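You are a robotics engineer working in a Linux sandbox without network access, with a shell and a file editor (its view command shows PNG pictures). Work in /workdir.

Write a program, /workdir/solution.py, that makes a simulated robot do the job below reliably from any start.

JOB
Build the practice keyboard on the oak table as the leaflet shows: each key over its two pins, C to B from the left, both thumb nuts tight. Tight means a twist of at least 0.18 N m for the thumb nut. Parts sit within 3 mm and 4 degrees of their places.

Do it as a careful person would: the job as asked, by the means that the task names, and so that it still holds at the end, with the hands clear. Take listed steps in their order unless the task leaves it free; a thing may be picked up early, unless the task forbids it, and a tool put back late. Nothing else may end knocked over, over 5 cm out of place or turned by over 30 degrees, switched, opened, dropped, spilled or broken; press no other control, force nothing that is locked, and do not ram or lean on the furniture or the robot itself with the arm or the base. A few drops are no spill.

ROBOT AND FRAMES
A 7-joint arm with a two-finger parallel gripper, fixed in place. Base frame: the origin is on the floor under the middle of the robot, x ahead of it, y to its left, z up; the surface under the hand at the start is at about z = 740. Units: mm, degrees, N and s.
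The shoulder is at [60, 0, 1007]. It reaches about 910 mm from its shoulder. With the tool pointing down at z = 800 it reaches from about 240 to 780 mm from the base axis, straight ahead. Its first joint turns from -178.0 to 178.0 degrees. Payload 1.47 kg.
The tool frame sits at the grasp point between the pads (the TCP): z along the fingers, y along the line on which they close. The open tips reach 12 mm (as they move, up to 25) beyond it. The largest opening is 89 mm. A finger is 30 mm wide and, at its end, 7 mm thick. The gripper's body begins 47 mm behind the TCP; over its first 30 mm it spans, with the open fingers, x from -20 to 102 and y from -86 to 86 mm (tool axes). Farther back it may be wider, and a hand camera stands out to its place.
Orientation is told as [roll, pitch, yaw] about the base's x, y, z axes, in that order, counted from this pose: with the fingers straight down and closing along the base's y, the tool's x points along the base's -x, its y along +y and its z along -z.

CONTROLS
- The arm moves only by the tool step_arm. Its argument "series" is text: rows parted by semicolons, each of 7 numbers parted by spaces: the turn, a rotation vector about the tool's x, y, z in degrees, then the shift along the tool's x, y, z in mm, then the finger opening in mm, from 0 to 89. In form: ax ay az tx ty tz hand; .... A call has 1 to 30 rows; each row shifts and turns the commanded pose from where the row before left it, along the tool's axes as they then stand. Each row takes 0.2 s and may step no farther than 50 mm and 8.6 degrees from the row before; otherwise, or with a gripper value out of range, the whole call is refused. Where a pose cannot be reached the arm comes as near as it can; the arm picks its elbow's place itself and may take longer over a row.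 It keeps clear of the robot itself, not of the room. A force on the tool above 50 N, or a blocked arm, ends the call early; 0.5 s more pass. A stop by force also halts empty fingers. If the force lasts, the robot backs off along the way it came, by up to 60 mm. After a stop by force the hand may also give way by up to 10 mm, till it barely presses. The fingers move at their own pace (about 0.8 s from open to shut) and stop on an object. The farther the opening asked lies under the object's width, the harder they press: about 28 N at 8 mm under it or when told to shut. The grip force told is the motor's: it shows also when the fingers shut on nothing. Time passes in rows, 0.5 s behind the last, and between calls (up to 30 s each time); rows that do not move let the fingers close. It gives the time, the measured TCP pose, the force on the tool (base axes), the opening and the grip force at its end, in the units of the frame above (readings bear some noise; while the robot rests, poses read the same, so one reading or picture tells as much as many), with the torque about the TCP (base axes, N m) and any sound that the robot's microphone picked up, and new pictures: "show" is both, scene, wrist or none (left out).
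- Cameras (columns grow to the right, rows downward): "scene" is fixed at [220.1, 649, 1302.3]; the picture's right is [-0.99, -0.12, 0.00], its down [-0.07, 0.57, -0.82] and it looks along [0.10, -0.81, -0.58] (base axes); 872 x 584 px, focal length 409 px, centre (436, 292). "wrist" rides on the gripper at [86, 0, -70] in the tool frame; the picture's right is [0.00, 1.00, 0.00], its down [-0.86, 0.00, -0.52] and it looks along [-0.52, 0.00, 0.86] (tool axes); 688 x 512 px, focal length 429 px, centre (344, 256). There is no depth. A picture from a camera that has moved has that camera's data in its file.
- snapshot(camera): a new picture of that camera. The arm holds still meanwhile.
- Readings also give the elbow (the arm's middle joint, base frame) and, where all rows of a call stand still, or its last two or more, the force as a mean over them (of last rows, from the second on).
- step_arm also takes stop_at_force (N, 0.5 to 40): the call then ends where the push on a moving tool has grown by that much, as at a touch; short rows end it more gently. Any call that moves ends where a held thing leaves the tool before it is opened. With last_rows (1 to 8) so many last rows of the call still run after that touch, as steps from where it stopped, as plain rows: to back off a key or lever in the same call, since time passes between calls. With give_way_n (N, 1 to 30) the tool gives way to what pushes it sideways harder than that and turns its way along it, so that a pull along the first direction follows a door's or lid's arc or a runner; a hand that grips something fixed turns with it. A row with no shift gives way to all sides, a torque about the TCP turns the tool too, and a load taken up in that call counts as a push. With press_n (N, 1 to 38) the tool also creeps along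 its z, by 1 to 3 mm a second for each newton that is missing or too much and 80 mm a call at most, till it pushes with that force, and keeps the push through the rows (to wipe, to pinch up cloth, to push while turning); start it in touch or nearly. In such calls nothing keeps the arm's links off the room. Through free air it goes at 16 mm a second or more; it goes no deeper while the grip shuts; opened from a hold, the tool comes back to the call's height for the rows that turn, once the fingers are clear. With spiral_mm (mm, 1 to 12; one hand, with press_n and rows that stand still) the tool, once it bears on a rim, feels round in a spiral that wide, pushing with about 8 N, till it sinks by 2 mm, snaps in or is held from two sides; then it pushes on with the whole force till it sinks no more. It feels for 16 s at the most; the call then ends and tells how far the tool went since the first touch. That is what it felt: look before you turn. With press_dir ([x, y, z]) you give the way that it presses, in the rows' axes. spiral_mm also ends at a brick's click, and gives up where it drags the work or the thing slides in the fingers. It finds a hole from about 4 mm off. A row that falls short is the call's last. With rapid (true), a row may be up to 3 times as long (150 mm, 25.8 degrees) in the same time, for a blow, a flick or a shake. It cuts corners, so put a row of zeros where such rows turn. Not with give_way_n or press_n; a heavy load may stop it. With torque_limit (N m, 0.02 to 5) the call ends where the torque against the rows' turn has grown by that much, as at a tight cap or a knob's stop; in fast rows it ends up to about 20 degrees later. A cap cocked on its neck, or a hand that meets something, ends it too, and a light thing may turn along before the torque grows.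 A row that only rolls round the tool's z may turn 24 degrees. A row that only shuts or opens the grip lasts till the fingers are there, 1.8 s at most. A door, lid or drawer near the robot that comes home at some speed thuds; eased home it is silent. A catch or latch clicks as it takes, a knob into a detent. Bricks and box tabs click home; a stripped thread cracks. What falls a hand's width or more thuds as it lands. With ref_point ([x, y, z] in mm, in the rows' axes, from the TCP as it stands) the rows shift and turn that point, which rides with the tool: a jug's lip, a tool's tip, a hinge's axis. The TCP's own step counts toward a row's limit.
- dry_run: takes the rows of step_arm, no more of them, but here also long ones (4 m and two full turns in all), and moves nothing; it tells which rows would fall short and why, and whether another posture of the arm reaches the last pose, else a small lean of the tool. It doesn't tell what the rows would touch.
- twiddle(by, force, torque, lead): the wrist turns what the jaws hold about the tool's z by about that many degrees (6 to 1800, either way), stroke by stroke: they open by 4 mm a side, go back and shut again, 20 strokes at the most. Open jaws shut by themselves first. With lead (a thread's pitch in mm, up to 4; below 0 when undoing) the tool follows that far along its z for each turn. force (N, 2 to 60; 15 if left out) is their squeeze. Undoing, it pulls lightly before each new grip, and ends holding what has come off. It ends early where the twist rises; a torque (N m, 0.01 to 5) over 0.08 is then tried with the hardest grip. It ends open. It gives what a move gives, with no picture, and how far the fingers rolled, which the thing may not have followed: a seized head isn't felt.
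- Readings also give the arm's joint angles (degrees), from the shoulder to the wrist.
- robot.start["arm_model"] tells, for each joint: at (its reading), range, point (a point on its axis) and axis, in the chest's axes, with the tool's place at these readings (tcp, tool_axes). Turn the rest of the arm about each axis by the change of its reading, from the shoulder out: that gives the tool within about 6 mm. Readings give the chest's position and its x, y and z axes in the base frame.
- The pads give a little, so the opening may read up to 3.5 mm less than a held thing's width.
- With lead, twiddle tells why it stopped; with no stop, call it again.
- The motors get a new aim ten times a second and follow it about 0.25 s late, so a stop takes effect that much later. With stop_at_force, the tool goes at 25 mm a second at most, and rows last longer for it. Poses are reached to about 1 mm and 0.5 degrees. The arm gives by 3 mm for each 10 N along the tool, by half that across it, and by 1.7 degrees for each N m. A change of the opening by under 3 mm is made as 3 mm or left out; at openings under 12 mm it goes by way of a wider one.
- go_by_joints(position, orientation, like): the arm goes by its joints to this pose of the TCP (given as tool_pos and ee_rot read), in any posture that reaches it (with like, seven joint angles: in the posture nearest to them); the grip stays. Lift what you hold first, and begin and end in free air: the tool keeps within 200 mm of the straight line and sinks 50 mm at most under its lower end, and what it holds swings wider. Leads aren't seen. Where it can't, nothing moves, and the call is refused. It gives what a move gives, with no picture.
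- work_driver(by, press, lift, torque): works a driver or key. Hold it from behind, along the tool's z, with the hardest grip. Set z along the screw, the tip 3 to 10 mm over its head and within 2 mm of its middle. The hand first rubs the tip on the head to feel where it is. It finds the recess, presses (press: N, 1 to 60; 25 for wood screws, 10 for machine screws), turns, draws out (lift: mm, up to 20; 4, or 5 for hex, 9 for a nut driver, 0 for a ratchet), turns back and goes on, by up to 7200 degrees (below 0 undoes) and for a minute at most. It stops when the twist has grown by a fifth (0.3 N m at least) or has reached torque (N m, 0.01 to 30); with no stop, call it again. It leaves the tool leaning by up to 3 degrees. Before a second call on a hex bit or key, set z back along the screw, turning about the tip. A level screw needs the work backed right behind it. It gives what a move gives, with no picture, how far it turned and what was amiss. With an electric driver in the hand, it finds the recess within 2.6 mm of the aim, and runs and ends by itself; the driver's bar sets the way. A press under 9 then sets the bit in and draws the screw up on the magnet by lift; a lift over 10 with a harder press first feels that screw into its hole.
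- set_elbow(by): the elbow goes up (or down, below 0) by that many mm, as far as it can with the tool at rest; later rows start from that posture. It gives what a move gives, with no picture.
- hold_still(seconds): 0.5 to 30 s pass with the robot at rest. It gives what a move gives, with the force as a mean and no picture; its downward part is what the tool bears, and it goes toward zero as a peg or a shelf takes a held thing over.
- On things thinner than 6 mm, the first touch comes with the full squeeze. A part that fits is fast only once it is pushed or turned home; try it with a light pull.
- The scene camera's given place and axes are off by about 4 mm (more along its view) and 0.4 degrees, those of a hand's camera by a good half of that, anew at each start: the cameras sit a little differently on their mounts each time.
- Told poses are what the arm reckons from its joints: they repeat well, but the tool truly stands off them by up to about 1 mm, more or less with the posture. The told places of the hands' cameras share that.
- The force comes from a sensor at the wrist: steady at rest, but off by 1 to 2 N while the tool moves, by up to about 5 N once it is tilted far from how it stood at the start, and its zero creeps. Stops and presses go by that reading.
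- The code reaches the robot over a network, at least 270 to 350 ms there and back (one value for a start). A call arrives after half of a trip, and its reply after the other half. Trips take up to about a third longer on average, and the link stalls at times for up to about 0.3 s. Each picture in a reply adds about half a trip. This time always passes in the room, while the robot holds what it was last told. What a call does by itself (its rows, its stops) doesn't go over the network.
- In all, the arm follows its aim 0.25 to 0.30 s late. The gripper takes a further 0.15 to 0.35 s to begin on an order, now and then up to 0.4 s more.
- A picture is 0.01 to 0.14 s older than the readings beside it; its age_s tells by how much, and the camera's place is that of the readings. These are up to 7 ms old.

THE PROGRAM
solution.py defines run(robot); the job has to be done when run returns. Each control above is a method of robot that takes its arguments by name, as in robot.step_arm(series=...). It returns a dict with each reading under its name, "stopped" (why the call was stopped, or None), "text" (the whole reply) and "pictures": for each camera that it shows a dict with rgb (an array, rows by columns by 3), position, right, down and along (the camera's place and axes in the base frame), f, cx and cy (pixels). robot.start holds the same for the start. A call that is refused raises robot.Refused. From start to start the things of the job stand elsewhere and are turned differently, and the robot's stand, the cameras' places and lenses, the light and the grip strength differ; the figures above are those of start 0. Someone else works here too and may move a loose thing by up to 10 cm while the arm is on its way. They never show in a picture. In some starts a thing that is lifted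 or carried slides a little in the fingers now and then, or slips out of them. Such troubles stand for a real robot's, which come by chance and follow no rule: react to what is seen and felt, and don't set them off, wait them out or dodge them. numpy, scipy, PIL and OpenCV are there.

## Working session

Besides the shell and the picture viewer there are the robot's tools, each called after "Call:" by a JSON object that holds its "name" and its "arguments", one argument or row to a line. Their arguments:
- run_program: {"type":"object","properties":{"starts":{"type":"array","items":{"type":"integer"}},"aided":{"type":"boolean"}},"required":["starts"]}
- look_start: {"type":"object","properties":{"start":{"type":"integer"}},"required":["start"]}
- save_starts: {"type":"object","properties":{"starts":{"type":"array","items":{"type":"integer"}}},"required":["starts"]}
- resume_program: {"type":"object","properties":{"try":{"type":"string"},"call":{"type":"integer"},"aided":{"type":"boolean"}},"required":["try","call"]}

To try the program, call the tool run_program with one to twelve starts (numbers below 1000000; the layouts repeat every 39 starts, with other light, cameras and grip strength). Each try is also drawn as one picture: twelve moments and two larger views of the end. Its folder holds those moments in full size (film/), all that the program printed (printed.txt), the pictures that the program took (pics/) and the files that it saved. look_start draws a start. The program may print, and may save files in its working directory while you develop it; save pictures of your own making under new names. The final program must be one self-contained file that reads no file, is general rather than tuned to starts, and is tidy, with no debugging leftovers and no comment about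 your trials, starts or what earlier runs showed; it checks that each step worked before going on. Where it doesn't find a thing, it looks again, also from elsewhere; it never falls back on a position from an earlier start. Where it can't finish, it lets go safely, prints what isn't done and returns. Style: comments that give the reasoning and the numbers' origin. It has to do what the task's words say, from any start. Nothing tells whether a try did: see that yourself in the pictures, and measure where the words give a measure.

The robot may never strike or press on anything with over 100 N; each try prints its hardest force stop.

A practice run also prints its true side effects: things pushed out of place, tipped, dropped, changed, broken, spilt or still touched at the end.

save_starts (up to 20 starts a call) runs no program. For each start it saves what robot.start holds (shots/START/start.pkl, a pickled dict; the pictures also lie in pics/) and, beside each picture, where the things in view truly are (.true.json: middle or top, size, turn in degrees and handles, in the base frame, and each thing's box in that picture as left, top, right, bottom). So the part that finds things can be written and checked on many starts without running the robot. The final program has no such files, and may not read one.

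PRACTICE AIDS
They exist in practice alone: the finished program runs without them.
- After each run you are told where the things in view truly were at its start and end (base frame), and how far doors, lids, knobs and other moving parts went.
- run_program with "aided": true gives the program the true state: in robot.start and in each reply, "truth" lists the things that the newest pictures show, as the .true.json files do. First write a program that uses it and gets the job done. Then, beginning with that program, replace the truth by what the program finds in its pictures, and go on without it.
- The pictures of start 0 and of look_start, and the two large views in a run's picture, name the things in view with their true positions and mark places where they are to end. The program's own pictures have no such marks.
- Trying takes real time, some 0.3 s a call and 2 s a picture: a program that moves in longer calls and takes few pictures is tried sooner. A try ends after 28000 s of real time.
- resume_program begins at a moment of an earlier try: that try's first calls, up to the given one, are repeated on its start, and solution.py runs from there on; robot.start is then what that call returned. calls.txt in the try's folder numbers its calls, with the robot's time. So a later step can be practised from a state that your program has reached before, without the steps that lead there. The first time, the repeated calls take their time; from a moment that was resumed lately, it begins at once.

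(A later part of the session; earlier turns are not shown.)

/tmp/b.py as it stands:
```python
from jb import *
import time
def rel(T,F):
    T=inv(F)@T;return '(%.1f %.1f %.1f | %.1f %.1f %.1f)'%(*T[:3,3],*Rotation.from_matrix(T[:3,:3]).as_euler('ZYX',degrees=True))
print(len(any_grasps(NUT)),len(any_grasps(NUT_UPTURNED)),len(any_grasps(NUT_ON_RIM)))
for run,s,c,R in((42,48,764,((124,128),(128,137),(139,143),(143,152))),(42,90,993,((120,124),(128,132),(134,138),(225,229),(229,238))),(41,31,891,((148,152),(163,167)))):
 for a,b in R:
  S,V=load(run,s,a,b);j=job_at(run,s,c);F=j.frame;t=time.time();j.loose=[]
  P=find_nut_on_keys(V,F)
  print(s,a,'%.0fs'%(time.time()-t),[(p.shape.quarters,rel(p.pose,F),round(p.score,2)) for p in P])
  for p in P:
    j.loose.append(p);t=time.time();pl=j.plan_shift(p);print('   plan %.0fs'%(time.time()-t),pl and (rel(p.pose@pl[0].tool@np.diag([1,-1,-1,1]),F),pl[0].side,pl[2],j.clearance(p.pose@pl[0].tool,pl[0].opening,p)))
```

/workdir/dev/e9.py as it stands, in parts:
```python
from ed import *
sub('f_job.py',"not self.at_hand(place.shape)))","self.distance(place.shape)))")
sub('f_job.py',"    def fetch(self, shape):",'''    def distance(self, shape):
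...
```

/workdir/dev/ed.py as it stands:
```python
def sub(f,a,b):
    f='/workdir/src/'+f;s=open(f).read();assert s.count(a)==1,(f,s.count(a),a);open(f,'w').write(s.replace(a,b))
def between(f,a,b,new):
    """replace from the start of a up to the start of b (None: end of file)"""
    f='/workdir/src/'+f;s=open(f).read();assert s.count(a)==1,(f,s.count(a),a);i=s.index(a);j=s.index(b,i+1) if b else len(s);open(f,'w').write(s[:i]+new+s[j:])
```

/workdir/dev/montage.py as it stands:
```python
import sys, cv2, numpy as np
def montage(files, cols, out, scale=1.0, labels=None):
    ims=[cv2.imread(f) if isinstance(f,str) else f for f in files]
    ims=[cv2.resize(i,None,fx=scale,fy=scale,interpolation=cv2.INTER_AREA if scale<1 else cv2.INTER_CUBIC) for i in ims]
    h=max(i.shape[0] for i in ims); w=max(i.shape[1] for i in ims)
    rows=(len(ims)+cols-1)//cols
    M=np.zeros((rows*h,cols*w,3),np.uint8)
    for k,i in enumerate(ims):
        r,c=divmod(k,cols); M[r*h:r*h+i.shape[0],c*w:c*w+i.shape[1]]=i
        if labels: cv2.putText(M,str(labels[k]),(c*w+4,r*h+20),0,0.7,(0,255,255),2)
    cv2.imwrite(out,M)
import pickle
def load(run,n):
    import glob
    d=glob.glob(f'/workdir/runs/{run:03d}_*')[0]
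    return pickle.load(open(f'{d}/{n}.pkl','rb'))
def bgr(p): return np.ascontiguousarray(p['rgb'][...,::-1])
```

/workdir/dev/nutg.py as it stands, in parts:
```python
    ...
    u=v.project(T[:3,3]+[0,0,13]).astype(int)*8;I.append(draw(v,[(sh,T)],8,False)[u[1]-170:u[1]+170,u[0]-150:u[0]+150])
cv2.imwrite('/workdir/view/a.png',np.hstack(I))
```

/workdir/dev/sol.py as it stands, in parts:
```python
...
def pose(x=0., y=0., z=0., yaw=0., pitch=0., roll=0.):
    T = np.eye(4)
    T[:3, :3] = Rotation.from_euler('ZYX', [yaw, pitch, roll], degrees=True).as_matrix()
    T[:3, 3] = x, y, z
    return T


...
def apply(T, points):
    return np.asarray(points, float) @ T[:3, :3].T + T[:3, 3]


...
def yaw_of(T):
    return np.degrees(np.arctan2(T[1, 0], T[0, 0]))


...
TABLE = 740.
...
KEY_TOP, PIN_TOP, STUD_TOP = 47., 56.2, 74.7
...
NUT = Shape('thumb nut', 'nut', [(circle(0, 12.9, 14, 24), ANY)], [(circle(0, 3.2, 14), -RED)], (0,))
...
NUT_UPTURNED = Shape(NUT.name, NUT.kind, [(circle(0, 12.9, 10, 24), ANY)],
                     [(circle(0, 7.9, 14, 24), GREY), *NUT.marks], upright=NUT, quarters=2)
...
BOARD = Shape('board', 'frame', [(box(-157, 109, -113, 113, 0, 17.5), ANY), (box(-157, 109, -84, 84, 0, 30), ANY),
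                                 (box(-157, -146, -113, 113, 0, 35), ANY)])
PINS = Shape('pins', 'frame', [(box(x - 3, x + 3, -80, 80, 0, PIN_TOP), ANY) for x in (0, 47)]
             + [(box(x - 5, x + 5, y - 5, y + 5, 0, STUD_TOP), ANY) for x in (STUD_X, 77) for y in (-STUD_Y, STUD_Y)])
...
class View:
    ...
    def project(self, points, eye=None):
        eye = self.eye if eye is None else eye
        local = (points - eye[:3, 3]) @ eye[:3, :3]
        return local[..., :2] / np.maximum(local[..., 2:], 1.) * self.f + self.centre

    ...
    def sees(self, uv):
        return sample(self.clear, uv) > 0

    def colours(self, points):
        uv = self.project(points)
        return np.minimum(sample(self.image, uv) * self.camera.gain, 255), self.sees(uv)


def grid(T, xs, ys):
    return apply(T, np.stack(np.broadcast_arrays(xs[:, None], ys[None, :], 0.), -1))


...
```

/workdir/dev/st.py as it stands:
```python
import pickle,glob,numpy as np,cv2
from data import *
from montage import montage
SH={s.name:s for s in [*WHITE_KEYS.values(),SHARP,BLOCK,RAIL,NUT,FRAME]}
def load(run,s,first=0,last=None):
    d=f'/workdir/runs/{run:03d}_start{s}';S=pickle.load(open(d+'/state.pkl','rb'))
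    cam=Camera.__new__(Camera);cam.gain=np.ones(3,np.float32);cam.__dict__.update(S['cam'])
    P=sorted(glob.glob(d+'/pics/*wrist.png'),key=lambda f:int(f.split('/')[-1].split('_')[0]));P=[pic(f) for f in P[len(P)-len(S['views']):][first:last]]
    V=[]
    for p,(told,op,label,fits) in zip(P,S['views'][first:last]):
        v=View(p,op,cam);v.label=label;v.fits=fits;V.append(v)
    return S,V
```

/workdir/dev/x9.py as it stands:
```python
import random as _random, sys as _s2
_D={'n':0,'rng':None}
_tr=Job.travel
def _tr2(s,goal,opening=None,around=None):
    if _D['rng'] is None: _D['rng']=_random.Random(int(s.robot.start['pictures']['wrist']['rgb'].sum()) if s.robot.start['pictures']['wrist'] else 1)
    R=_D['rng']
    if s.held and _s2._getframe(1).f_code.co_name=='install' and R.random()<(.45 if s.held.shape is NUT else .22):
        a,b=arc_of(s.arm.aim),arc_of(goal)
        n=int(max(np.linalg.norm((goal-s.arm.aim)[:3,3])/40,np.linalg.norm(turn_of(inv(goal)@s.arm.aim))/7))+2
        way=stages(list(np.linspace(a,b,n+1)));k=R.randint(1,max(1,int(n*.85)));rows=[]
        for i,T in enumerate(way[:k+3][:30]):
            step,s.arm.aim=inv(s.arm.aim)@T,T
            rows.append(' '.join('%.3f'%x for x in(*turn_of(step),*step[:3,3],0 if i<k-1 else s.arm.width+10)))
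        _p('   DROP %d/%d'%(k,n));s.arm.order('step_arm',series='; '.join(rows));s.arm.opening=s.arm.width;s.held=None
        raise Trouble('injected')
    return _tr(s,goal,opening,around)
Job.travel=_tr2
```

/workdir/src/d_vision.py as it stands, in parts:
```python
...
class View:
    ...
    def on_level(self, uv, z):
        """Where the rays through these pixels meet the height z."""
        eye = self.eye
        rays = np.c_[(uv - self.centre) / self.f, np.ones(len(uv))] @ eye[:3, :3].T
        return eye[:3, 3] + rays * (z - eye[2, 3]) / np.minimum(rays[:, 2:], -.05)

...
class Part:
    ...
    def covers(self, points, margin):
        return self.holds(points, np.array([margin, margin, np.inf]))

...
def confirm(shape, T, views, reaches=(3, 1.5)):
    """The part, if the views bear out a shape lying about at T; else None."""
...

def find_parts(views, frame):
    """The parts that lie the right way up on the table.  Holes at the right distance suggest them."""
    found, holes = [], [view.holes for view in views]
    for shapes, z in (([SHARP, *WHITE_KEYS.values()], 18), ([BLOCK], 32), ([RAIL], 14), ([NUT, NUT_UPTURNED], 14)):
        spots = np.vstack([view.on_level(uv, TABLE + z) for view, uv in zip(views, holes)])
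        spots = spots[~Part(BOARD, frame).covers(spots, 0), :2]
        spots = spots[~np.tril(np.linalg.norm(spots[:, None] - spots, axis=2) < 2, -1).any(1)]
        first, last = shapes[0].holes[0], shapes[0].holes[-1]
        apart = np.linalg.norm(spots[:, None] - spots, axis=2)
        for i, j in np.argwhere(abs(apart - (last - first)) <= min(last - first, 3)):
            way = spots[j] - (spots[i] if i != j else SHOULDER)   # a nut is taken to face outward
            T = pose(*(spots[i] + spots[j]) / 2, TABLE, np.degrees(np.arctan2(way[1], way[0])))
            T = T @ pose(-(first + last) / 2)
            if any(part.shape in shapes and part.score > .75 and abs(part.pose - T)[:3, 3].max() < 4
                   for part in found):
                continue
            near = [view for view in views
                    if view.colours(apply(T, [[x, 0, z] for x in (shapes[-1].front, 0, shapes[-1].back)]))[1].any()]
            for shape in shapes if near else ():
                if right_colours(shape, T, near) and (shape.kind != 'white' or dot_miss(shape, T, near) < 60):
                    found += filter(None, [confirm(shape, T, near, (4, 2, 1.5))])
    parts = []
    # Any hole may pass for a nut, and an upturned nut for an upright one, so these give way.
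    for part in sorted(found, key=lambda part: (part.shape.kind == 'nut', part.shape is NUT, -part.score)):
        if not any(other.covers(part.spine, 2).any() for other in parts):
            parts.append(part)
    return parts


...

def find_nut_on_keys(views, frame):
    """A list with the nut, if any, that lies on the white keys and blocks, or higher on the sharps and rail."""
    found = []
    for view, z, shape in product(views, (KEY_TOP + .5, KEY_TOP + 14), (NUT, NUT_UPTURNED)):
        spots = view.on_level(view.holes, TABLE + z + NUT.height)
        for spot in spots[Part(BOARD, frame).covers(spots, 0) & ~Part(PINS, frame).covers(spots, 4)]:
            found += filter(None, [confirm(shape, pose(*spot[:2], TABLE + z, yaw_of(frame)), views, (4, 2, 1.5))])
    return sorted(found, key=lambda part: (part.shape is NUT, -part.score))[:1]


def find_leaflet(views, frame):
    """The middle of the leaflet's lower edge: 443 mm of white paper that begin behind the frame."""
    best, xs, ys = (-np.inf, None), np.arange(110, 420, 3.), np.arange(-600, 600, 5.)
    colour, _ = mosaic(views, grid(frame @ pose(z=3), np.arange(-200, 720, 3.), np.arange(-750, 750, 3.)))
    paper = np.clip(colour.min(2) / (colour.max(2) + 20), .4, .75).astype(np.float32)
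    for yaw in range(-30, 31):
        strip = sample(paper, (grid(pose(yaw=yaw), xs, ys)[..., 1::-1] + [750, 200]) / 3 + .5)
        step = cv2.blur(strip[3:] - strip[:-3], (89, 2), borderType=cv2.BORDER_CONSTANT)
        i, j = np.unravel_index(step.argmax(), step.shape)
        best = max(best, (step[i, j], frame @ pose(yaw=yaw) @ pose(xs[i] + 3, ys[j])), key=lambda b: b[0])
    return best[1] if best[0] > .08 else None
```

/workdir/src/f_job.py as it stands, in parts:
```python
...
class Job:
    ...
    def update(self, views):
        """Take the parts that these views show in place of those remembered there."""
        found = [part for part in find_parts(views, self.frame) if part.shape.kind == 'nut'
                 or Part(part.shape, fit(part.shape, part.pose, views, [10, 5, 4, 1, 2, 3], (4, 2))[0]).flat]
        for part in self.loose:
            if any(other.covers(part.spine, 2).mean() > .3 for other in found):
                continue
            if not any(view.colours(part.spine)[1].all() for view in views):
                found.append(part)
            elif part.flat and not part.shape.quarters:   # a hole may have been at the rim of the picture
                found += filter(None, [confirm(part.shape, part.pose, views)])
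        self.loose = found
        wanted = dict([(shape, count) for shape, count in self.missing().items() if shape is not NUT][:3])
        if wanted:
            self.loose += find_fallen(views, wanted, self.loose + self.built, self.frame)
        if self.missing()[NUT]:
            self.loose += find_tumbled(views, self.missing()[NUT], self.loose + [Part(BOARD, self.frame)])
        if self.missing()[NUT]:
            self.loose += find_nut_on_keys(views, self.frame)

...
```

```bash
cd /workdir/dev; export PYTHONPATH=.:$PYTHONPATH; sed -n 761,770p ../runs/042_start90/trace.txt | cut -c1-220;sed -n 831,841p ../runs/042_start90/trace.txt | cut -c1-220; cat > /tmp/a.py <<'E'
from st import *
out=[]
S,V=load(42,90,128,149);F=S['frame']
for k,v in enumerate(V):
    uv=v.project(apply(F,[[26,-60,58]]))[0]
    if v.sees(uv[None])[0] and 25<uv[0]<660 and 25<uv[1]<490:
      n=240 if v.label=='take' else 130
      im=cv2.resize(cv2.getRectSubPix(v.image.astype(np.uint8),(n,n),tuple(map(float,uv)))[...,::-1],(260,260),interpolation=cv2.INTER_CUBIC)
      cv2.putText(im,str(128+k)+v.label,(3,18),0,.6,(255,0,0),2);out.append(im)
montage(out[:15],5,'/workdir/view/a.png')
E
python /tmp/a.py
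```

```text
== right thumb nut at call 645
#646 t1163  grip<travel<take (-381.19 -243.56 262.91 | -73.77 -22.10 0.10) F 0.5 0.8 0.9 M -0.07 0.07 0.0 w 50.0 0.1 q -22 -75 -34 158 -47 76 40
#647 t1167 go_by_joints travel<take<shift (24.22 -67.55 176.21 | 3.73 -0.00 -0.30) F 0.4 0.8 0.8 M -0.13 0.05 0.02 w 50.0 0.1 q -8 7 -3 116 0 55 -15
#648 snapshot look<take<shift view 128
   fit thumb nut take<shift<fetch (27.37 -66.87 48.41 | -11.59 -0.00 0.00) moved [ 0.76 -0.28 -0.  ] [ 0.  -0.  -0.3] [[48, 47], [24, 24]]
#649 t1169  move<close_on<take (25.82 -66.75 130.41 | 3.73 0.10 0.00) F 0.2 0.9 0.6 M -0.15 0.02 0.02 w 34.0 0.1 q -8 11 -3 119 0 49 -15
#650 t1171  move<close_on<take (25.22 -66.65 116.81 | 3.33 0.10 0.00) F 0.3 0.9 0.5 M -0.15 0.06 0.01 w 34.0 0.1 q -8 13 -3 120 0 47 -15
#651 t1174  feel<close_on<take (25.62 -66.85 85.51 | 3.23 0.10 0.00) F 0.1 0.7 1.3 M -0.12 0.05 0.03 w 34.0 0.2 q -8 16 -2 121 1 42 -15 stopped in row 13: the force on the tool changed by as much as was asked; the comman
   !! TROUBLE the fingers met something at the thumb nut close_on<take<shift
#652 t1176  grip<let_go<recover (25.62 -66.75 85.51 | 3.23 0.10 0.00) F 0.1 0.7 0.5 M -0.13 0.01 0.02 w 42.0 0.0 q -8 16 -2 121 1 42 -15
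== left thumb nut at call 701
#702 t1269  grip<travel<take (-381.50 -244.86 263.31 | -73.57 -22.00 0.00) F 0.0 0.6 1.0 M -0.04 0.01 0.03 w 49.6 0.0 q -22 -75 -34 158 -47 76 40 stops so far: 1, the hardest at 50 N
#703 t1273 go_by_joints travel<take<shift (34.82 -67.06 184.61 | -10.97 -0.10 0.00) F 0.1 0.5 0.9 M -0.1 0.02 0.02 w 49.6 0.0 q -9 9 -2 113 0 57 0 stops so far: 1, the hardest at 50 N
#704 snapshot look<take<shift view 147
   fit thumb nut take<shift<fetch (40.14 -70.28 61.41 | -19.14 -0.00 0.00) moved [ 3.11 -3.21 -0.  ] [-0.   -0.   -8.13] [[48, 46], [24, 24]]
#705 t1276  move<close_on<take (39.42 -68.77 136.91 | -18.97 0.10 0.00) F 0.0 0.3 1.1 M -0.07 0.0 0.03 w 33.5 0.1 q -8 13 -2 115 0 50 7 stops so far: 1, the hardest at 50 N
#706 t1277  move<close_on<take (38.52 -69.67 124.31 | -18.97 0.10 0.00) F 0.2 0.3 1.2 M -0.07 0.02 0.02 w 33.5 0.1 q -8 14 -2 116 1 49 6 stops so far: 1, the hardest at 50 N
#707 t1280  feel<close_on<take (38.42 -69.67 87.11 | -18.97 0.10 0.00) F 0.1 0.2 1.1 M -0.05 0.02 0.03 w 33.5 0.0 q -8 18 -2 118 1 43 6 stops so far: 1, the hardest at 50 N
#708 t1282  grip<close_on<take (38.42 -69.77 87.21 | -18.97 0.10 0.00) F -0.1 0.6 1.1 M -0.11 -0.02 0.03 w 0.0 21.7 q -8 18 -2 118 1 43 6 stops so far: 1, the hardest at 50 N
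   !! TROUBLE the thumb nut is not in the fingers close_on<take<shift
#709 t1284  grip<let_go<recover (38.42 -69.77 87.21 | -18.97 0.10 0.00) F 0.1 0.4 1.0 M -0.07 0.01 0.03 w 8.0 0.1 q -8 18 -2 118 1 43 6 stops so far: 1, the hardest at 50 N
```

View /workdir/view/a.png

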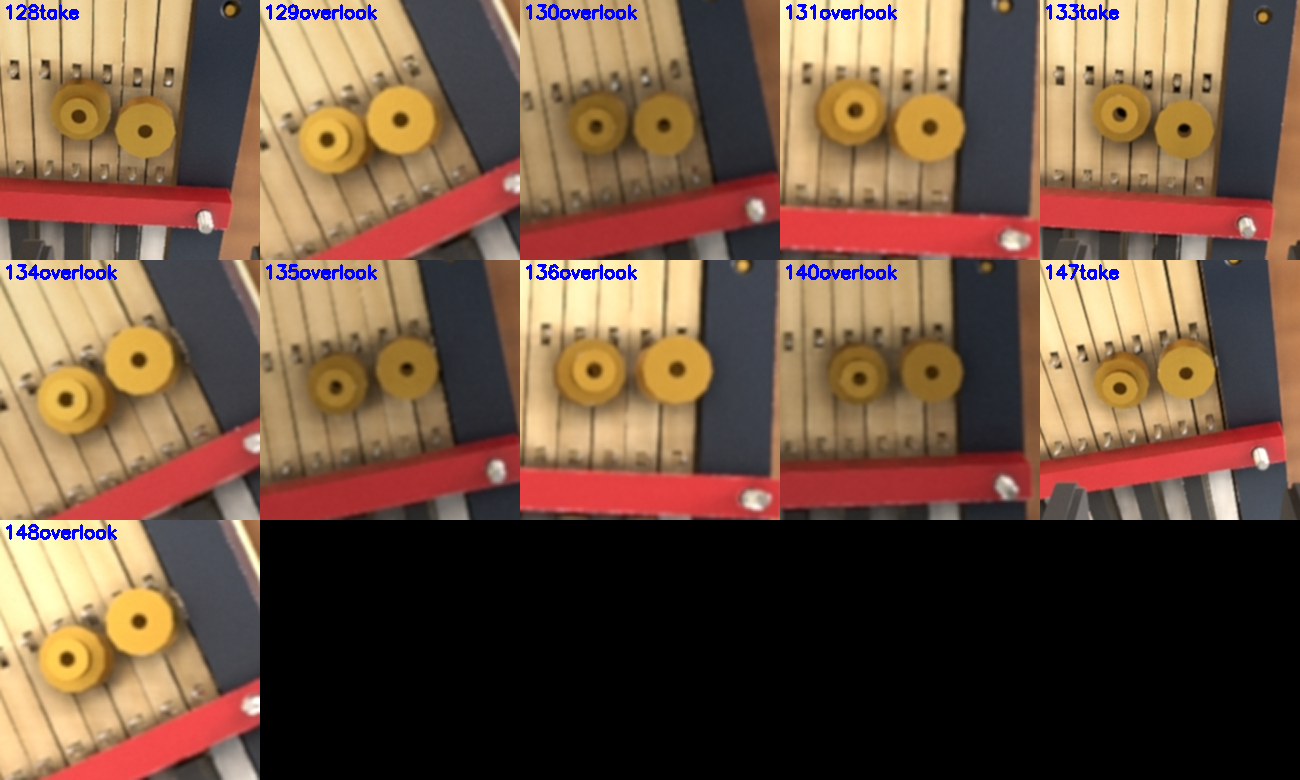

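```bash
cd /workdir/dev; export PYTHONPATH=.:$PYTHONPATH; cat > /tmp/e.py <<'E'
from ed import *
between('d_vision.py','def find_nut_on_keys','def find_leaflet','''def find_nuts_on_keys(views, known, frame):
    """Nuts that have fallen on the keyboard.  The keys and the end blocks are about equally high."""
    spots = np.vstack([view.on_level(view.holes, TABLE + KEY_TOP + NUT.height) for view in views])
    spots = spots[Part(BOARD, frame).covers(spots, 0) & ~Part(PINS, frame).covers(spots, 4)]
    found = [confirm(shape, pose(*spot[:2], TABLE + KEY_TOP, yaw_of(frame)), views, (4, 2, 1.5))
             for spot, shape in product(spots, (NUT, NUT_UPTURNED)) if not any(p.covers(spot, 0) for p in known)]
    return distinct(filter(None, found))


''')
sub('d_vision.py','''    parts = []
    # Any hole may pass for a nut, and an upturned nut for an upright one, so these give way.
    for part in sorted(found, key=lambda part: (part.shape.kind == 'nut', part.shape is NUT, -part.score)):
        if not any(other.covers(part.spine, 2).any() for other in parts):
            parts.append(part)
    return parts
''','''    return distinct(found)
''')
sub('d_vision.py','''def find_parts(views, frame):''','''def distinct(found):
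    """One part for each place.  Any hole may pass for a nut, and an upturned nut for an upright one: these give way."""
    parts = []
    for part in sorted(found, key=lambda part: (part.shape.kind == 'nut', part.shape is NUT, -part.score)):
        if not any(other.covers(part.spine, 2).any() for other in parts):
            parts.append(part)
    return parts


def find_parts(views, frame):''')
sub('f_job.py','find_nut_on_keys(views, self.frame)','find_nuts_on_keys(views, self.loose, self.frame)')
E
python /tmp/e.py; python mk.py x9.py trace.py; sed -i 's/find_nut_on_keys(V,F)/find_nuts_on_keys(V,[],F);j.loose+=P/; s/j.loose.append(p);t=/t=/' /tmp/b.py; python /tmp/b.py
```

```text
896 660 52
48 124 5s [(2, '(29.3 -43.9 47.8 | -0.0 -0.0 -0.0)', np.float64(0.83))]
   plan 1s ('(25.3 -43.9 74.2 | -0.0 -0.0 -0.0)', 0, False, np.float64(2.263164548653549))
48 128 6s [(2, '(29.5 -44.0 47.8 | -0.0 -0.0 -0.0)', np.float64(0.96))]
   plan 1s ('(25.5 -44.0 74.2 | -0.0 -0.0 -0.0)', 0, False, np.float64(2.263167036603704))
48 139 4s [(2, '(28.9 -43.9 47.8 | -0.0 -0.0 -0.0)', np.float64(0.81))]
   plan 1s ('(24.9 -43.9 74.2 | -0.0 -0.0 -0.0)', 0, False, np.float64(2.2631664484465546))
48 143 5s [(2, '(29.1 -43.7 47.8 | -0.0 -0.0 -0.0)', np.float64(0.85))]
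   plan 1s ('(25.1 -43.7 74.2 | -0.0 -0.0 -0.0)', 0, False, np.float64(2.2631673257669718))
90 120 1s [(2, '(32.1 -38.3 47.4 | -0.0 -0.0 0.0)', np.float64(0.88)), (0, '(27.1 -67.1 47.4 | -0.0 -0.0 0.0)', np.float64(1.0))]
   plan 1s None
   plan 3s None
90 128 1s [(2, '(32.0 -38.2 47.4 | 0.3 -0.0 0.0)', np.float64(0.88)), (0, '(26.9 -66.9 47.4 | 0.0 -0.0 0.0)', np.float64(0.98))]
   plan 1s None
   plan 3s None
90 134 2s [(2, '(31.9 -38.0 47.4 | -0.0 -0.0 0.0)', np.float64(0.96)), (0, '(33.5 -69.3 47.4 | -0.0 -0.0 0.0)', np.float64(0.99))]
   plan 1s None
   plan 3s None
90 225 1s [(2, '(32.5 -38.1 47.4 | -0.0 -0.0 0.0)', np.float64(0.82))]
   plan 1s ('(24.5 -38.1 73.8 | -0.0 -0.0 0.0)', 0, False, np.float64(1.9146420361433911))
90 229 2s [(2, '(32.6 -38.4 47.4 | 0.0 -0.0 0.0)', np.float64(0.88))]
   plan 1s ('(24.6 -38.4 73.8 | 0.0 -0.0 0.0)', 0, False, np.float64(1.9146427278266174))
31 148 4s []
31 163 6s [(0, '(12.9 -86.0 46.6 | -0.0 -0.0 0.0)', np.float64(0.78))]
   plan 3s ('(16.8 -87.0 78.5 | -15.0 -0.0 0.0)', 0, False, np.float64(2.5927722556983213))
```

Call:
{"name": "run_program", "arguments": {
  "starts": [48,95,114,101,102,103,104,105]
}}

```text
start 48: the program ran to its end; ended at 1498 s after 641 calls; force stops 0; side effects: none; picture: runs/043_start48/film.png
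truly, at the start (base frame, mm): red dot key middle [209.0, 535.0, 749.0], turned 45.0 degrees; orange dot key middle [332.0, 777.0, 749.0], turned -144.0 degrees; yellow dot key middle [90.0, 433.0, 749.0], turned 45.0 degrees; green dot key middle [243.0, 578.0, 749.0], turned 50.0 degrees; blue dot key middle [159.0, 452.0, 749.0], turned -134.0 degrees; purple dot key middle [316.0, 640.0, 749.0], turned 42.0 degrees; pink dot key middle [189.0, 483.0, 749.0], turned 44.0 degrees; sharp key middle [490.0, 33.0, 755.0], turned -134.0 degrees; sharp key middle [519.0, 78.0, 755.0], turned -131.0 degrees; sharp key middle [568.0, 98.0, 755.0], turned -135.0 degrees; sharp key middle [583.0, 122.0, 755.0], turned -135.0 degrees; sharp key middle [602.0, 159.0, 755.0], turned -140.0 degrees; end block middle [669.0, 172.0, 756.0], turned -140.0 degrees; end block middle [711.0, 225.0, 756.0], turned -137.0 degrees; key rail middle [269.0, 228.0, 747.0], turned -46.0 degrees; thumb nut middle [617.0, -56.0, 747.0], turned -84.0 degrees
truly, at the end (base frame, mm): red dot key middle [394.0, 381.0, 778.0], turned -45.0 degrees; orange dot key middle [411.0, 364.0, 778.0], turned -45.0 degrees; yellow dot key middle [427.0, 348.0, 778.0], turned -45.0 degrees; green dot key middle [444.0, 331.0, 778.0], turned -45.0 degrees; blue dot key middle [460.0, 314.0, 778.0], turned -45.0 degrees; purple dot key middle [477.0, 298.0, 778.0], turned -46.0 degrees; pink dot key middle [493.0, 281.0, 778.0], turned -46.0 degrees; sharp key middle [505.0, 305.0, 784.0], turned -45.0 degrees; sharp key middle [420.0, 393.0, 784.0], turned -45.0 degrees; sharp key middle [439.0, 372.0, 784.0], turned -45.0 degrees; sharp key middle [468.0, 343.0, 784.0], turned -46.0 degrees; sharp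 key middle [486.0, 324.0, 784.0], turned -46.0 degrees; end block middle [375.0, 401.0, 773.0], turned -45.0 degrees; end block middle [513.0, 261.0, 773.0], turned 135.0 degrees; key rail middle [450.0, 337.0, 796.0], turned 135.0 degrees; thumb nut middle [381.0, 406.0, 810.0], turned -34.0 degrees
The keyboard is built.

start 95: the program ran to its end; ended at 2473 s after 1256 calls; force stops 0; side effects: none; picture: runs/043_start95/film.png
truly, at the start (base frame, mm): red dot key middle [249.0, 637.0, 749.0], turned 45.0 degrees; orange dot key middle [380.0, 774.0, 749.0], turned 49.0 degrees; yellow dot key middle [130.0, 546.0, 749.0], turned 44.0 degrees; green dot key middle [298.0, 672.0, 749.0], turned 42.0 degrees; blue dot key middle [201.0, 548.0, 749.0], turned 45.0 degrees; purple dot key middle [340.0, 709.0, 749.0], turned 46.0 degrees; pink dot key middle [252.0, 575.0, 749.0], turned 44.0 degrees; sharp key middle [516.0, 142.0, 755.0], turned -129.0 degrees; sharp key middle [543.0, 176.0, 755.0], turned -132.0 degrees; sharp key middle [588.0, 218.0, 755.0], turned -136.0 degrees; sharp key middle [619.0, 228.0, 755.0], turned -135.0 degrees; sharp key middle [664.0, 235.0, 755.0], turned 48.0 degrees; end block middle [701.0, 269.0, 756.0], turned -138.0 degrees; end block middle [760.0, 315.0, 756.0], turned -136.0 degrees; key rail middle [337.0, 325.0, 747.0], turned -42.0 degrees; thumb nut middle [632.0, 64.0, 747.0], turned -138.0 degrees
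truly, at the end (base frame, mm): red dot key middle [430.0, 487.0, 778.0], turned -45.0 degrees; orange dot key middle [446.0, 471.0, 778.0], turned -45.0 degrees; yellow dot key middle [463.0, 454.0, 778.0], turned -45.0 degrees; green dot key middle [479.0, 437.0, 778.0], turned -45.0 degrees; blue dot key middle [496.0, 421.0, 778.0], turned -46.0 degrees; purple dot key middle [512.0, 405.0, 778.0], turned -46.0 degrees; pink dot key middle [529.0, 388.0, 778.0], turned -45.0 degrees; sharp key middle [541.0, 411.0, 784.0], turned -45.0 degrees; sharp key middle [454.0, 498.0, 784.0], turned -45.0 degrees; sharp key middle [475.0, 478.0, 784.0], turned -45.0 degrees; sharp key middle [503.0, 449.0, 784.0], turned -46.0 degrees; sharp key middle [522.0, 430.0, 784.0], turned -45.0 degrees; end block middle [410.0, 507.0, 773.0], turned -45.0 degrees; end block middle [549.0, 368.0, 773.0], turned -45.0 degrees; key rail middle [485.0, 443.0, 796.0], turned -45.0 degrees; thumb nut middle [608.0, 364.0, 747.0], turned -170.0 degrees
Stopped: the thumb nut cannot be reached.  Not fitted: left thumb nut, right thumb nut

start 114: the program ran to its end; ended at 1829 s after 811 calls; force stops 0; side effects: none; picture: runs/043_start114/film.png
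truly, at the start (base frame, mm): red dot key middle [185.0, 659.0, 749.0], turned 44.0 degrees; orange dot key middle [357.0, 746.0, 749.0], turned 45.0 degrees; yellow dot key middle [71.0, 521.0, 749.0], turned 38.0 degrees; green dot key middle [231.0, 674.0, 749.0], turned 44.0 degrees; blue dot key middle [129.0, 547.0, 749.0], turned 48.0 degrees; purple dot key middle [284.0, 731.0, 749.0], turned 37.0 degrees; pink dot key middle [153.0, 620.0, 749.0], turned 49.0 degrees; sharp key middle [457.0, 137.0, 755.0], turned -135.0 degrees; sharp key middle [521.0, 151.0, 755.0], turned -137.0 degrees; sharp key middle [518.0, 198.0, 755.0], turned -135.0 degrees; sharp key middle [547.0, 248.0, 755.0], turned -131.0 degrees; sharp key middle [600.0, 255.0, 755.0], turned 40.0 degrees; end block middle [636.0, 276.0, 756.0], turned -135.0 degrees; end block middle [723.0, 344.0, 756.0], turned -161.0 degrees; key rail middle [280.0, 314.0, 747.0], turned -55.0 degrees; thumb nut middle [422.0, 114.0, 747.0], turned 24.0 degrees
truly, at the end (base frame, mm): red dot key middle [359.0, 487.0, 778.0], turned -45.0 degrees; orange dot key middle [375.0, 469.0, 778.0], turned -44.0 degrees; yellow dot key middle [240.0, 667.0, 749.0], turned -137.0 degrees; green dot key middle [409.0, 437.0, 778.0], turned -45.0 degrees; blue dot key middle [425.0, 421.0, 778.0], turned -45.0 degrees; purple dot key middle [424.0, 469.0, 799.0], turned 146.0 degrees; pink dot key middle [459.0, 387.0, 778.0], turned -45.0 degrees; sharp key middle [457.0, 137.0, 755.0], turned -135.0 degrees; sharp key middle [521.0, 151.0, 755.0], turned -137.0 degrees; sharp key middle [518.0, 198.0, 755.0], turned -135.0 degrees; sharp key middle [547.0, 248.0, 755.0], turned -131.0 degrees;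 sharp key middle [600.0, 255.0, 755.0], turned 40.0 degrees; end block middle [636.0, 276.0, 756.0], turned -135.0 degrees; end block middle [723.0, 344.0, 756.0], turned -161.0 degrees; key rail middle [280.0, 314.0, 747.0], turned -55.0 degrees; thumb nut middle [422.0, 114.0, 747.0], turned 24.0 degrees
Stopped: the A key is not where it was.  Not fitted: E key, A key, C sharp, D sharp, F sharp, G sharp, A sharp, left end block, right end block, key rail, left thumb nut, right thumb nut

start 101: the program ran to its end; ended at 2406 s after 1035 calls; force stops 0; side effects: none; picture: runs/043_start101/film.png
truly, at the start (base frame, mm): red dot key middle [214.0, 555.0, 749.0], turned 46.0 degrees; orange dot key middle [313.0, 680.0, 749.0], turned 49.0 degrees; yellow dot key middle [99.0, 410.0, 749.0], turned -130.0 degrees; green dot key middle [274.0, 560.0, 749.0], turned 45.0 degrees; blue dot key middle [146.0, 466.0, 749.0], turned 47.0 degrees; purple dot key middle [314.0, 606.0, 749.0], turned 45.0 degrees; pink dot key middle [213.0, 477.0, 749.0], turned 51.0 degrees; sharp key middle [500.0, 7.0, 755.0], turned -127.0 degrees; sharp key middle [538.0, 47.0, 755.0], turned -139.0 degrees; sharp key middle [544.0, 105.0, 755.0], turned -132.0 degrees; sharp key middle [577.0, 122.0, 755.0], turned -136.0 degrees; sharp key middle [636.0, 122.0, 755.0], turned -130.0 degrees; end block middle [711.0, 157.0, 756.0], turned -144.0 degrees; end block middle [742.0, 261.0, 756.0], turned -140.0 degrees; key rail middle [327.0, 185.0, 747.0], turned -48.0 degrees; thumb nut middle [608.0, -84.0, 747.0], turned -133.0 degrees
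truly, at the end (base frame, mm): red dot key middle [394.0, 380.0, 778.0], turned -45.0 degrees; orange dot key middle [410.0, 364.0, 778.0], turned -45.0 degrees; yellow dot key middle [427.0, 348.0, 778.0], turned -45.0 degrees; green dot key middle [443.0, 331.0, 778.0], turned -45.0 degrees; blue dot key middle [460.0, 314.0, 778.0], turned -45.0 degrees; purple dot key middle [476.0, 297.0, 778.0], turned -45.0 degrees; pink dot key middle [494.0, 281.0, 778.0], turned -45.0 degrees; sharp key middle [418.0, 392.0, 784.0], turned -45.0 degrees; sharp key middle [506.0, 304.0, 784.0], turned -44.0 degrees; sharp key middle [439.0, 372.0, 784.0], turned -45.0 degrees; sharp key middle [468.0, 343.0, 784.0], turned -46.0 degrees; sharp key middle [486.0, 324.0, 784.0], turned -45.0 degrees; end block middle [375.0, 400.0, 773.0], turned -45.0 degrees; end block middle [513.0, 262.0, 773.0], turned -45.0 degrees; key rail middle [450.0, 337.0, 796.0], turned 135.0 degrees; thumb nut middle [381.0, 406.0, 810.0], turned -94.0 degrees
The keyboard is built.

start 102: the program ran to its end; ended at 1771 s after 822 calls; force stops 0; side effects: none; picture: runs/043_start102/film.png
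truly, at the start (base frame, mm): red dot key middle [482.0, 342.0, 749.0], turned -7.0 degrees; orange dot key middle [664.0, 300.0, 749.0], turned -2.0 degrees; yellow dot key middle [340.0, 380.0, 749.0], turned -1.0 degrees; green dot key middle [537.0, 326.0, 749.0], turned 0.0 degrees; blue dot key middle [382.0, 349.0, 749.0], turned 0.0 degrees; purple dot key middle [610.0, 326.0, 749.0], turned 2.0 degrees; pink dot key middle [423.0, 356.0, 749.0], turned -1.0 degrees; sharp key middle [316.0, -198.0, 755.0], turned -179.0 degrees; sharp key middle [353.0, -205.0, 755.0], turned -176.0 degrees; sharp key middle [403.0, -196.0, 755.0], turned -178.0 degrees; sharp key middle [437.0, -196.0, 755.0], turned 180.0 degrees; sharp key middle [482.0, -200.0, 755.0], turned -175.0 degrees; end block middle [537.0, -210.0, 756.0], turned 178.0 degrees; end block middle [666.0, -198.0, 756.0], turned -177.0 degrees; key rail middle [301.0, 64.0, 747.0], turned -86.0 degrees; thumb nut middle [304.0, -343.0, 747.0], turned 41.0 degrees
truly, at the end (base frame, mm): red dot key middle [498.0, 141.0, 778.0], turned -90.0 degrees; orange dot key middle [498.0, 117.0, 778.0], turned -90.0 degrees; yellow dot key middle [498.0, 94.0, 778.0], turned -90.0 degrees; green dot key middle [498.0, 71.0, 778.0], turned -90.0 degrees; blue dot key middle [498.0, 47.0, 778.0], turned -90.0 degrees; purple dot key middle [498.0, 23.0, 778.0], turned -90.0 degrees; pink dot key middle [498.0, 0.0, 778.0], turned -90.0 degrees; sharp key middle [523.0, 131.0, 784.0], turned -90.0 degrees; sharp key middle [524.0, 103.0, 784.0], turned -91.0 degrees; sharp key middle [523.0, 62.0, 784.0], turned -91.0 degrees; sharp key middle [523.0, 8.0, 784.0], turned -90.0 degrees; sharp key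 middle [523.0, 35.0, 784.0], turned -90.0 degrees; end block middle [498.0, 168.0, 773.0], turned -90.0 degrees; end block middle [498.0, -28.0, 773.0], turned -90.0 degrees; key rail middle [506.0, 70.0, 796.0], turned -90.0 degrees; thumb nut middle [526.0, 35.0, 797.0], turned 117.0 degrees
Stopped: no thumb nut lies ready.  Not fitted: right thumb nut

start 103: the program ran to its end; ended at 2023 s after 834 calls; force stops 0; side effects: none; picture: runs/043_start103/film.png
truly, at the start (base frame, mm): red dot key middle [486.0, 400.0, 749.0], turned -174.0 degrees; orange dot key middle [660.0, 375.0, 749.0], turned 5.0 degrees; yellow dot key middle [297.0, 348.0, 749.0], turned 6.0 degrees; green dot key middle [539.0, 345.0, 749.0], turned 0.0 degrees; blue dot key middle [368.0, 393.0, 749.0], turned 8.0 degrees; purple dot key middle [581.0, 381.0, 749.0], turned -1.0 degrees; pink dot key middle [432.0, 347.0, 749.0], turned 1.0 degrees; sharp key middle [314.0, -174.0, 755.0], turned -180.0 degrees; sharp key middle [353.0, -165.0, 755.0], turned -179.0 degrees; sharp key middle [406.0, -219.0, 755.0], turned 173.0 degrees; sharp key middle [462.0, -184.0, 755.0], turned 179.0 degrees; sharp key middle [512.0, -195.0, 755.0], turned 180.0 degrees; end block middle [552.0, -230.0, 756.0], turned 179.0 degrees; end block middle [636.0, -202.0, 756.0], turned -166.0 degrees; key rail middle [308.0, 95.0, 747.0], turned -91.0 degrees; thumb nut middle [326.0, -313.0, 747.0], turned 77.0 degrees
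truly, at the end (base frame, mm): red dot key middle [497.0, 141.0, 778.0], turned -90.0 degrees; orange dot key middle [498.0, 117.0, 778.0], turned -90.0 degrees; yellow dot key middle [497.0, 94.0, 778.0], turned -90.0 degrees; green dot key middle [497.0, 71.0, 778.0], turned -90.0 degrees; blue dot key middle [498.0, 47.0, 778.0], turned -90.0 degrees; purple dot key middle [498.0, 23.0, 778.0], turned -90.0 degrees; pink dot key middle [498.0, 0.0, 778.0], turned -90.0 degrees; sharp key middle [523.0, 132.0, 784.0], turned -91.0 degrees; sharp key middle [523.0, 103.0, 784.0], turned -90.0 degrees; sharp key middle [523.0, 9.0, 784.0], turned -90.0 degrees; sharp key middle [523.0, 62.0, 784.0], turned -90.0 degrees; sharp key middle [523.0, 35.0, 784.0], turned -89.0 degrees; end block middle [498.0, 168.0, 773.0], turned -90.0 degrees; end block middle [498.0, -27.0, 773.0], turned -90.0 degrees; key rail middle [506.0, 71.0, 796.0], turned -90.0 degrees; thumb nut middle [506.0, 168.0, 810.0], turned 127.0 degrees
The keyboard is built.

start 104: the program ran to its end; ended at 1449 s after 633 calls; force stops 0; side effects: none; picture: runs/043_start104/film.png
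truly, at the start (base frame, mm): red dot key middle [487.0, 388.0, 749.0], turned 4.0 degrees; orange dot key middle [711.0, 477.0, 749.0], turned 177.0 degrees; yellow dot key middle [308.0, 392.0, 749.0], turned -12.0 degrees; green dot key middle [542.0, 400.0, 749.0], turned 0.0 degrees; blue dot key middle [379.0, 412.0, 749.0], turned -2.0 degrees; purple dot key middle [595.0, 430.0, 749.0], turned 4.0 degrees; pink dot key middle [429.0, 393.0, 749.0], turned 2.0 degrees; sharp key middle [283.0, -55.0, 755.0], turned -177.0 degrees; sharp key middle [334.0, -158.0, 755.0], turned 171.0 degrees; sharp key middle [401.0, -120.0, 755.0], turned 170.0 degrees; sharp key middle [452.0, -118.0, 755.0], turned 179.0 degrees; sharp key middle [498.0, -117.0, 755.0], turned -177.0 degrees; end block middle [548.0, -166.0, 756.0], turned -178.0 degrees; end block middle [625.0, -137.0, 756.0], turned 178.0 degrees; key rail middle [326.0, 123.0, 747.0], turned -88.0 degrees; thumb nut middle [359.0, -302.0, 747.0], turned 86.0 degrees
truly, at the end (base frame, mm): red dot key middle [496.0, 191.0, 778.0], turned -90.0 degrees; orange dot key middle [497.0, 167.0, 778.0], turned -91.0 degrees; yellow dot key middle [497.0, 143.0, 778.0], turned -90.0 degrees; green dot key middle [497.0, 120.0, 778.0], turned -90.0 degrees; blue dot key middle [497.0, 97.0, 778.0], turned -90.0 degrees; purple dot key middle [497.0, 73.0, 778.0], turned -90.0 degrees; pink dot key middle [497.0, 50.0, 778.0], turned -90.0 degrees; sharp key middle [522.0, 181.0, 784.0], turned -90.0 degrees; sharp key middle [522.0, 153.0, 784.0], turned -90.0 degrees; sharp key middle [522.0, 112.0, 784.0], turned -91.0 degrees; sharp key middle [522.0, 85.0, 784.0], turned -91.0 degrees; sharp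 key middle [523.0, 58.0, 784.0], turned -90.0 degrees; end block middle [497.0, 218.0, 773.0], turned -90.0 degrees; end block middle [498.0, 22.0, 773.0], turned -90.0 degrees; key rail middle [506.0, 120.0, 796.0], turned -90.0 degrees; thumb nut middle [506.0, 218.0, 810.0], turned 112.0 degrees
The keyboard is built.

start 105: the program ran to its end; ended at 1174 s after 493 calls; force stops 0; side effects: none; picture: runs/043_start105/film.png
truly, at the start (base frame, mm): red dot key middle [216.0, 597.0, 749.0], turned 49.0 degrees; orange dot key middle [338.0, 696.0, 749.0], turned 45.0 degrees; yellow dot key middle [111.0, 474.0, 749.0], turned 39.0 degrees; green dot key middle [271.0, 629.0, 749.0], turned 50.0 degrees; blue dot key middle [143.0, 536.0, 749.0], turned 43.0 degrees; purple dot key middle [311.0, 657.0, 749.0], turned 45.0 degrees; pink dot key middle [198.0, 544.0, 749.0], turned 45.0 degrees; sharp key middle [482.0, 106.0, 755.0], turned -131.0 degrees; sharp key middle [543.0, 129.0, 755.0], turned -136.0 degrees; sharp key middle [566.0, 157.0, 755.0], turned -131.0 degrees; sharp key middle [591.0, 196.0, 755.0], turned -135.0 degrees; sharp key middle [663.0, 206.0, 755.0], turned -135.0 degrees; end block middle [677.0, 252.0, 756.0], turned -138.0 degrees; end block middle [730.0, 325.0, 756.0], turned -128.0 degrees; key rail middle [301.0, 301.0, 747.0], turned -48.0 degrees; thumb nut middle [636.0, 10.0, 747.0], turned -7.0 degrees
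truly, at the end (base frame, mm): red dot key middle [395.0, 451.0, 778.0], turned -45.0 degrees; orange dot key middle [411.0, 434.0, 778.0], turned -45.0 degrees; yellow dot key middle [428.0, 418.0, 778.0], turned -45.0 degrees; green dot key middle [444.0, 401.0, 778.0], turned -45.0 degrees; blue dot key middle [461.0, 385.0, 778.0], turned -45.0 degrees; purple dot key middle [477.0, 368.0, 778.0], turned -45.0 degrees; pink dot key middle [494.0, 351.0, 778.0], turned -45.0 degrees; sharp key middle [419.0, 462.0, 784.0], turned -45.0 degrees; sharp key middle [439.0, 442.0, 784.0], turned -45.0 degrees; sharp key middle [468.0, 413.0, 784.0], turned -46.0 degrees; sharp key middle [487.0, 394.0, 784.0], turned -46.0 degrees; sharp key middle [506.0, 375.0, 784.0], turned -45.0 degrees; end block middle [375.0, 471.0, 773.0], turned -46.0 degrees; end block middle [513.0, 332.0, 773.0], turned -45.0 degrees; key rail middle [451.0, 408.0, 796.0], turned -45.0 degrees; thumb nut middle [381.0, 477.0, 810.0], turned 4.0 degrees
The keyboard is built.
```

```bash
cd /workdir/runs; grep -n "DROP\|TROUBLE\|==\|fallen\|fit end\|parts" 043_start48/trace.txt | grep -v "no way there" | cut -c1-220 | sed -n '/left end block/,/key rail at/p'
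```

```text
464:== left end block at call 398
468:   fit end block take<fetch<install (22.94 -280.22 0.59 | -95.28 -0.00 0.00) moved [-0.04  0.31 -0.  ] [-0.    0.    0.11] [[170, 151], [24, 24], [24, 24]]
475:   DROP 11/13
477:   !! TROUBLE injected install<build
489:   parts 1 key(268,228,-46)0.98
490:   fallen ['end block'] views [71, 72, 73, 74] end block q0 (13.03 40.19 56.48 | -23.55 3.73 -1.36) 1.05 RAISED
491:== left end block at call 419
495:   fit end block take<shift<fetch (12.54 40.82 56.52 | -23.54 3.73 -1.36) moved [-0.7   0.37  0.  ] [0.   0.   0.01] [[141, 130], [24, 24], [0, 0]]
516:   parts 2 key(269,228,-46)0.97 end(191,486,-46)0.85
520:   fit end block take<fetch<install (-90.89 277.44 0.59 | -90.78 -0.00 0.00) moved [-0.38  0.22 -0.  ] [-0.  0. -0.] [[170, 162], [24, 24], [24, 22]]
530:   fit end block measure<come_over<set_in (-13.27 105.97 97.16 | -12.18 -0.30 0.02) moved [0.84 0.11 0.23] [-0.05 -0.37  0.02] [[99, 83], [24, 24], [24, 21]]
543:== right end block at call 466
547:   fit end block take<shift<fetch (90.72 -272.62 0.59 | -92.24 -0.00 0.00) moved [ 0.24  0.45 -0.  ] [0.   0.   0.05] [[141, 137], [24, 24], [0, 0]]
566:   parts 3 end(668,174,-50)1.00 thu(683,37,3)0.99 thu(616,-54,-6)0.94
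570:   fit end block take<fetch<install (23.49 -280.29 0.59 | -95.14 -0.00 0.00) moved [-0.19  0.44 -0.  ] [-0.    0.    0.02] [[170, 148], [24, 24], [24, 24]]
577:   DROP 4/13
579:   !! TROUBLE injected install<build
591:   parts 3 end(611,177,-23)0.63 thu(683,37,3)0.98 thu(616,-55,-6)0.96
592:== right end block at call 508
596:   fit end block take<fetch<install (-10.53 -236.94 0.59 | -67.55 -0.00 0.00) moved [-0.6 -0.4  0. ] [-0.    0.    0.16] [[170, 139], [24, 19], [24, 12]]
606:   fit end block measure<come_over<set_in (-12.48 -89.80 99.14 | -11.94 0.84 0.57) moved [0.64 0.24 1.71] [0.36 0.45 0.11] [[99, 89], [24, 24], [24, 20]]
619:== key rail at call 532
```

```bash
cd /workdir/dev; export PYTHONPATH=.:$PYTHONPATH; sed -n 577,618p ../runs/043_start48/trace.txt | grep "view\|fit\|parts" | cut -c1-150; cat > /tmp/a.py <<'E'
from st import *
S,V=load(43,48,86,96);F=S['frame']
out=[]
for k,v in enumerate(V):
    im=np.ascontiguousarray(v.image.astype(np.uint8)[...,::-1]);cv2.putText(im,str(86+k)+v.label,(3,28),0,.9,(255,0,0),2);out.append(im)
montage(out[1:7],3,'/workdir/view/a.png',.7)
E
python /tmp/a.py
```

```text
#502 snapshot look<overlook<look_at view 88
#504 snapshot look<overlook<look_at view 89
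#506 snapshot look<overlook<look_at view 90
#508 snapshot look<overlook<look_at view 91
   parts 3 end(611,177,-23)0.63 thu(683,37,3)0.98 thu(616,-55,-6)0.96
#511 snapshot look<take<fetch view 92
   fit end block take<fetch<install (-10.53 -236.94 0.59 | -67.55 -0.00 0.00) moved [-0.6 -0.4  0. ] [-0.    0.    0.16] [[170, 139], [24, 19], [24, 1
#520 snapshot look<measure<come_over view 93
   fit end block measure<come_over<set_in (-12.48 -89.80 99.14 | -11.94 0.84 0.57) moved [0.64 0.24 1.71] [0.36 0.45 0.11] [[99, 89], [24, 24], [24, 2
```

View /workdir/view/a.png

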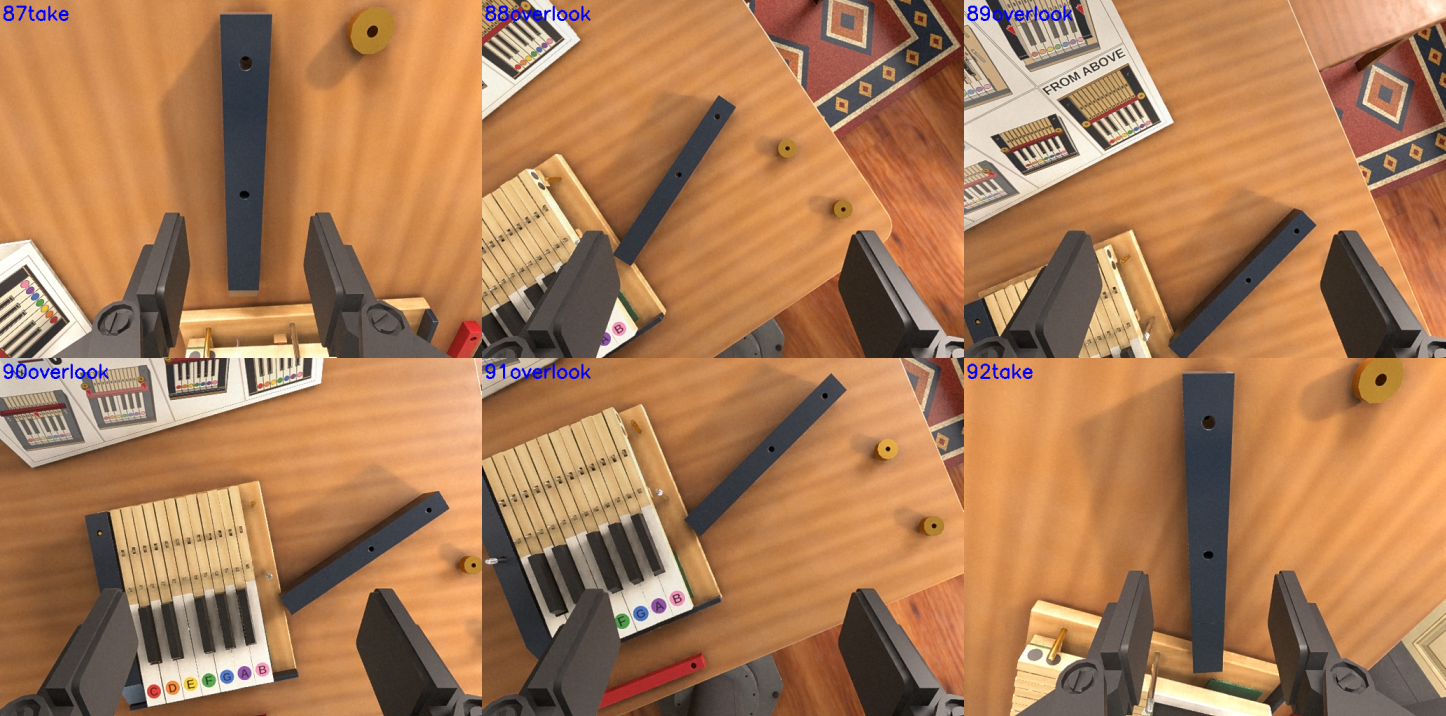

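```bash
cd /workdir/dev; export PYTHONPATH=.:$PYTHONPATH; ls ../view | head -80; cat ../shots/0/pics/*scene*.true.json | python -c "
import json,sys
d=json.load(sys.stdin)
d=d if isinstance(d,list) else d.get('things',d)
for t in d:
  if 'rail' in str(t.get('name')) or 'leaf' in str(t.get('name')): print(t)
"; grep -h "" ../runs/043_start105/printed.txt | head; ls ../runs/043_start105/film
```

```text
a.png
a31.png
a34.png
cr.png
m1.png
m2.png
{'name': 'key rail', 'centre': [314.0, -114.0, 747.0], 'size': [222.0, 15.0, 14.0], 'yaw': -84.0, 'tilt': 0, 'foot_top_z': [740.0, 754.0], 'box': [430, 270, 439, 332]}
The keyboard is built.
00_0s.png
01_37s.png
02_76s.png
03_112s.png
04_161s.png
05_228s.png
06_353s.png
07_485s.png
08_632s.png
09_742s.png
10_958s.png
11_1174s.png
```

```bash
cd /workdir/dev; export PYTHONPATH=.:$PYTHONPATH; cat > /tmp/a.py <<'E'
from st import *
S,V=load(43,105,0,30);F=S['frame'];L=S['leaflet']
# leaflet, flattened
T=L@pose(pitch=-np.degrees(np.arctan2(268,160)))
best=[]
for v in V:
    v=View(dict(rgb=v.image,f=v.f,cx=v.centre[0],cy=v.centre[1],right=v.told[:3,0],down=v.told[:3,1],along=v.told[:3,2],position=v.told[:3,3]),89,v.camera)
    c,seen=v.colours(grid(T,np.arange(320,-5,-.45),np.arange(225,-225,-.45)))
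    best.append((seen.mean(),(c*seen[...,None]).astype(np.uint8)[...,::-1]))
best.sort(key=lambda b:-b[0]);print([round(b[0],2) for b in best[:6]])
cv2.imwrite('/workdir/view/a.png',best[0][1])
E
python /tmp/a.py
```

```text
[np.float64(0.41), np.float64(0.25), np.float64(0.05), np.float64(0.04), np.float64(0.03), np.float64(0.02)]
```

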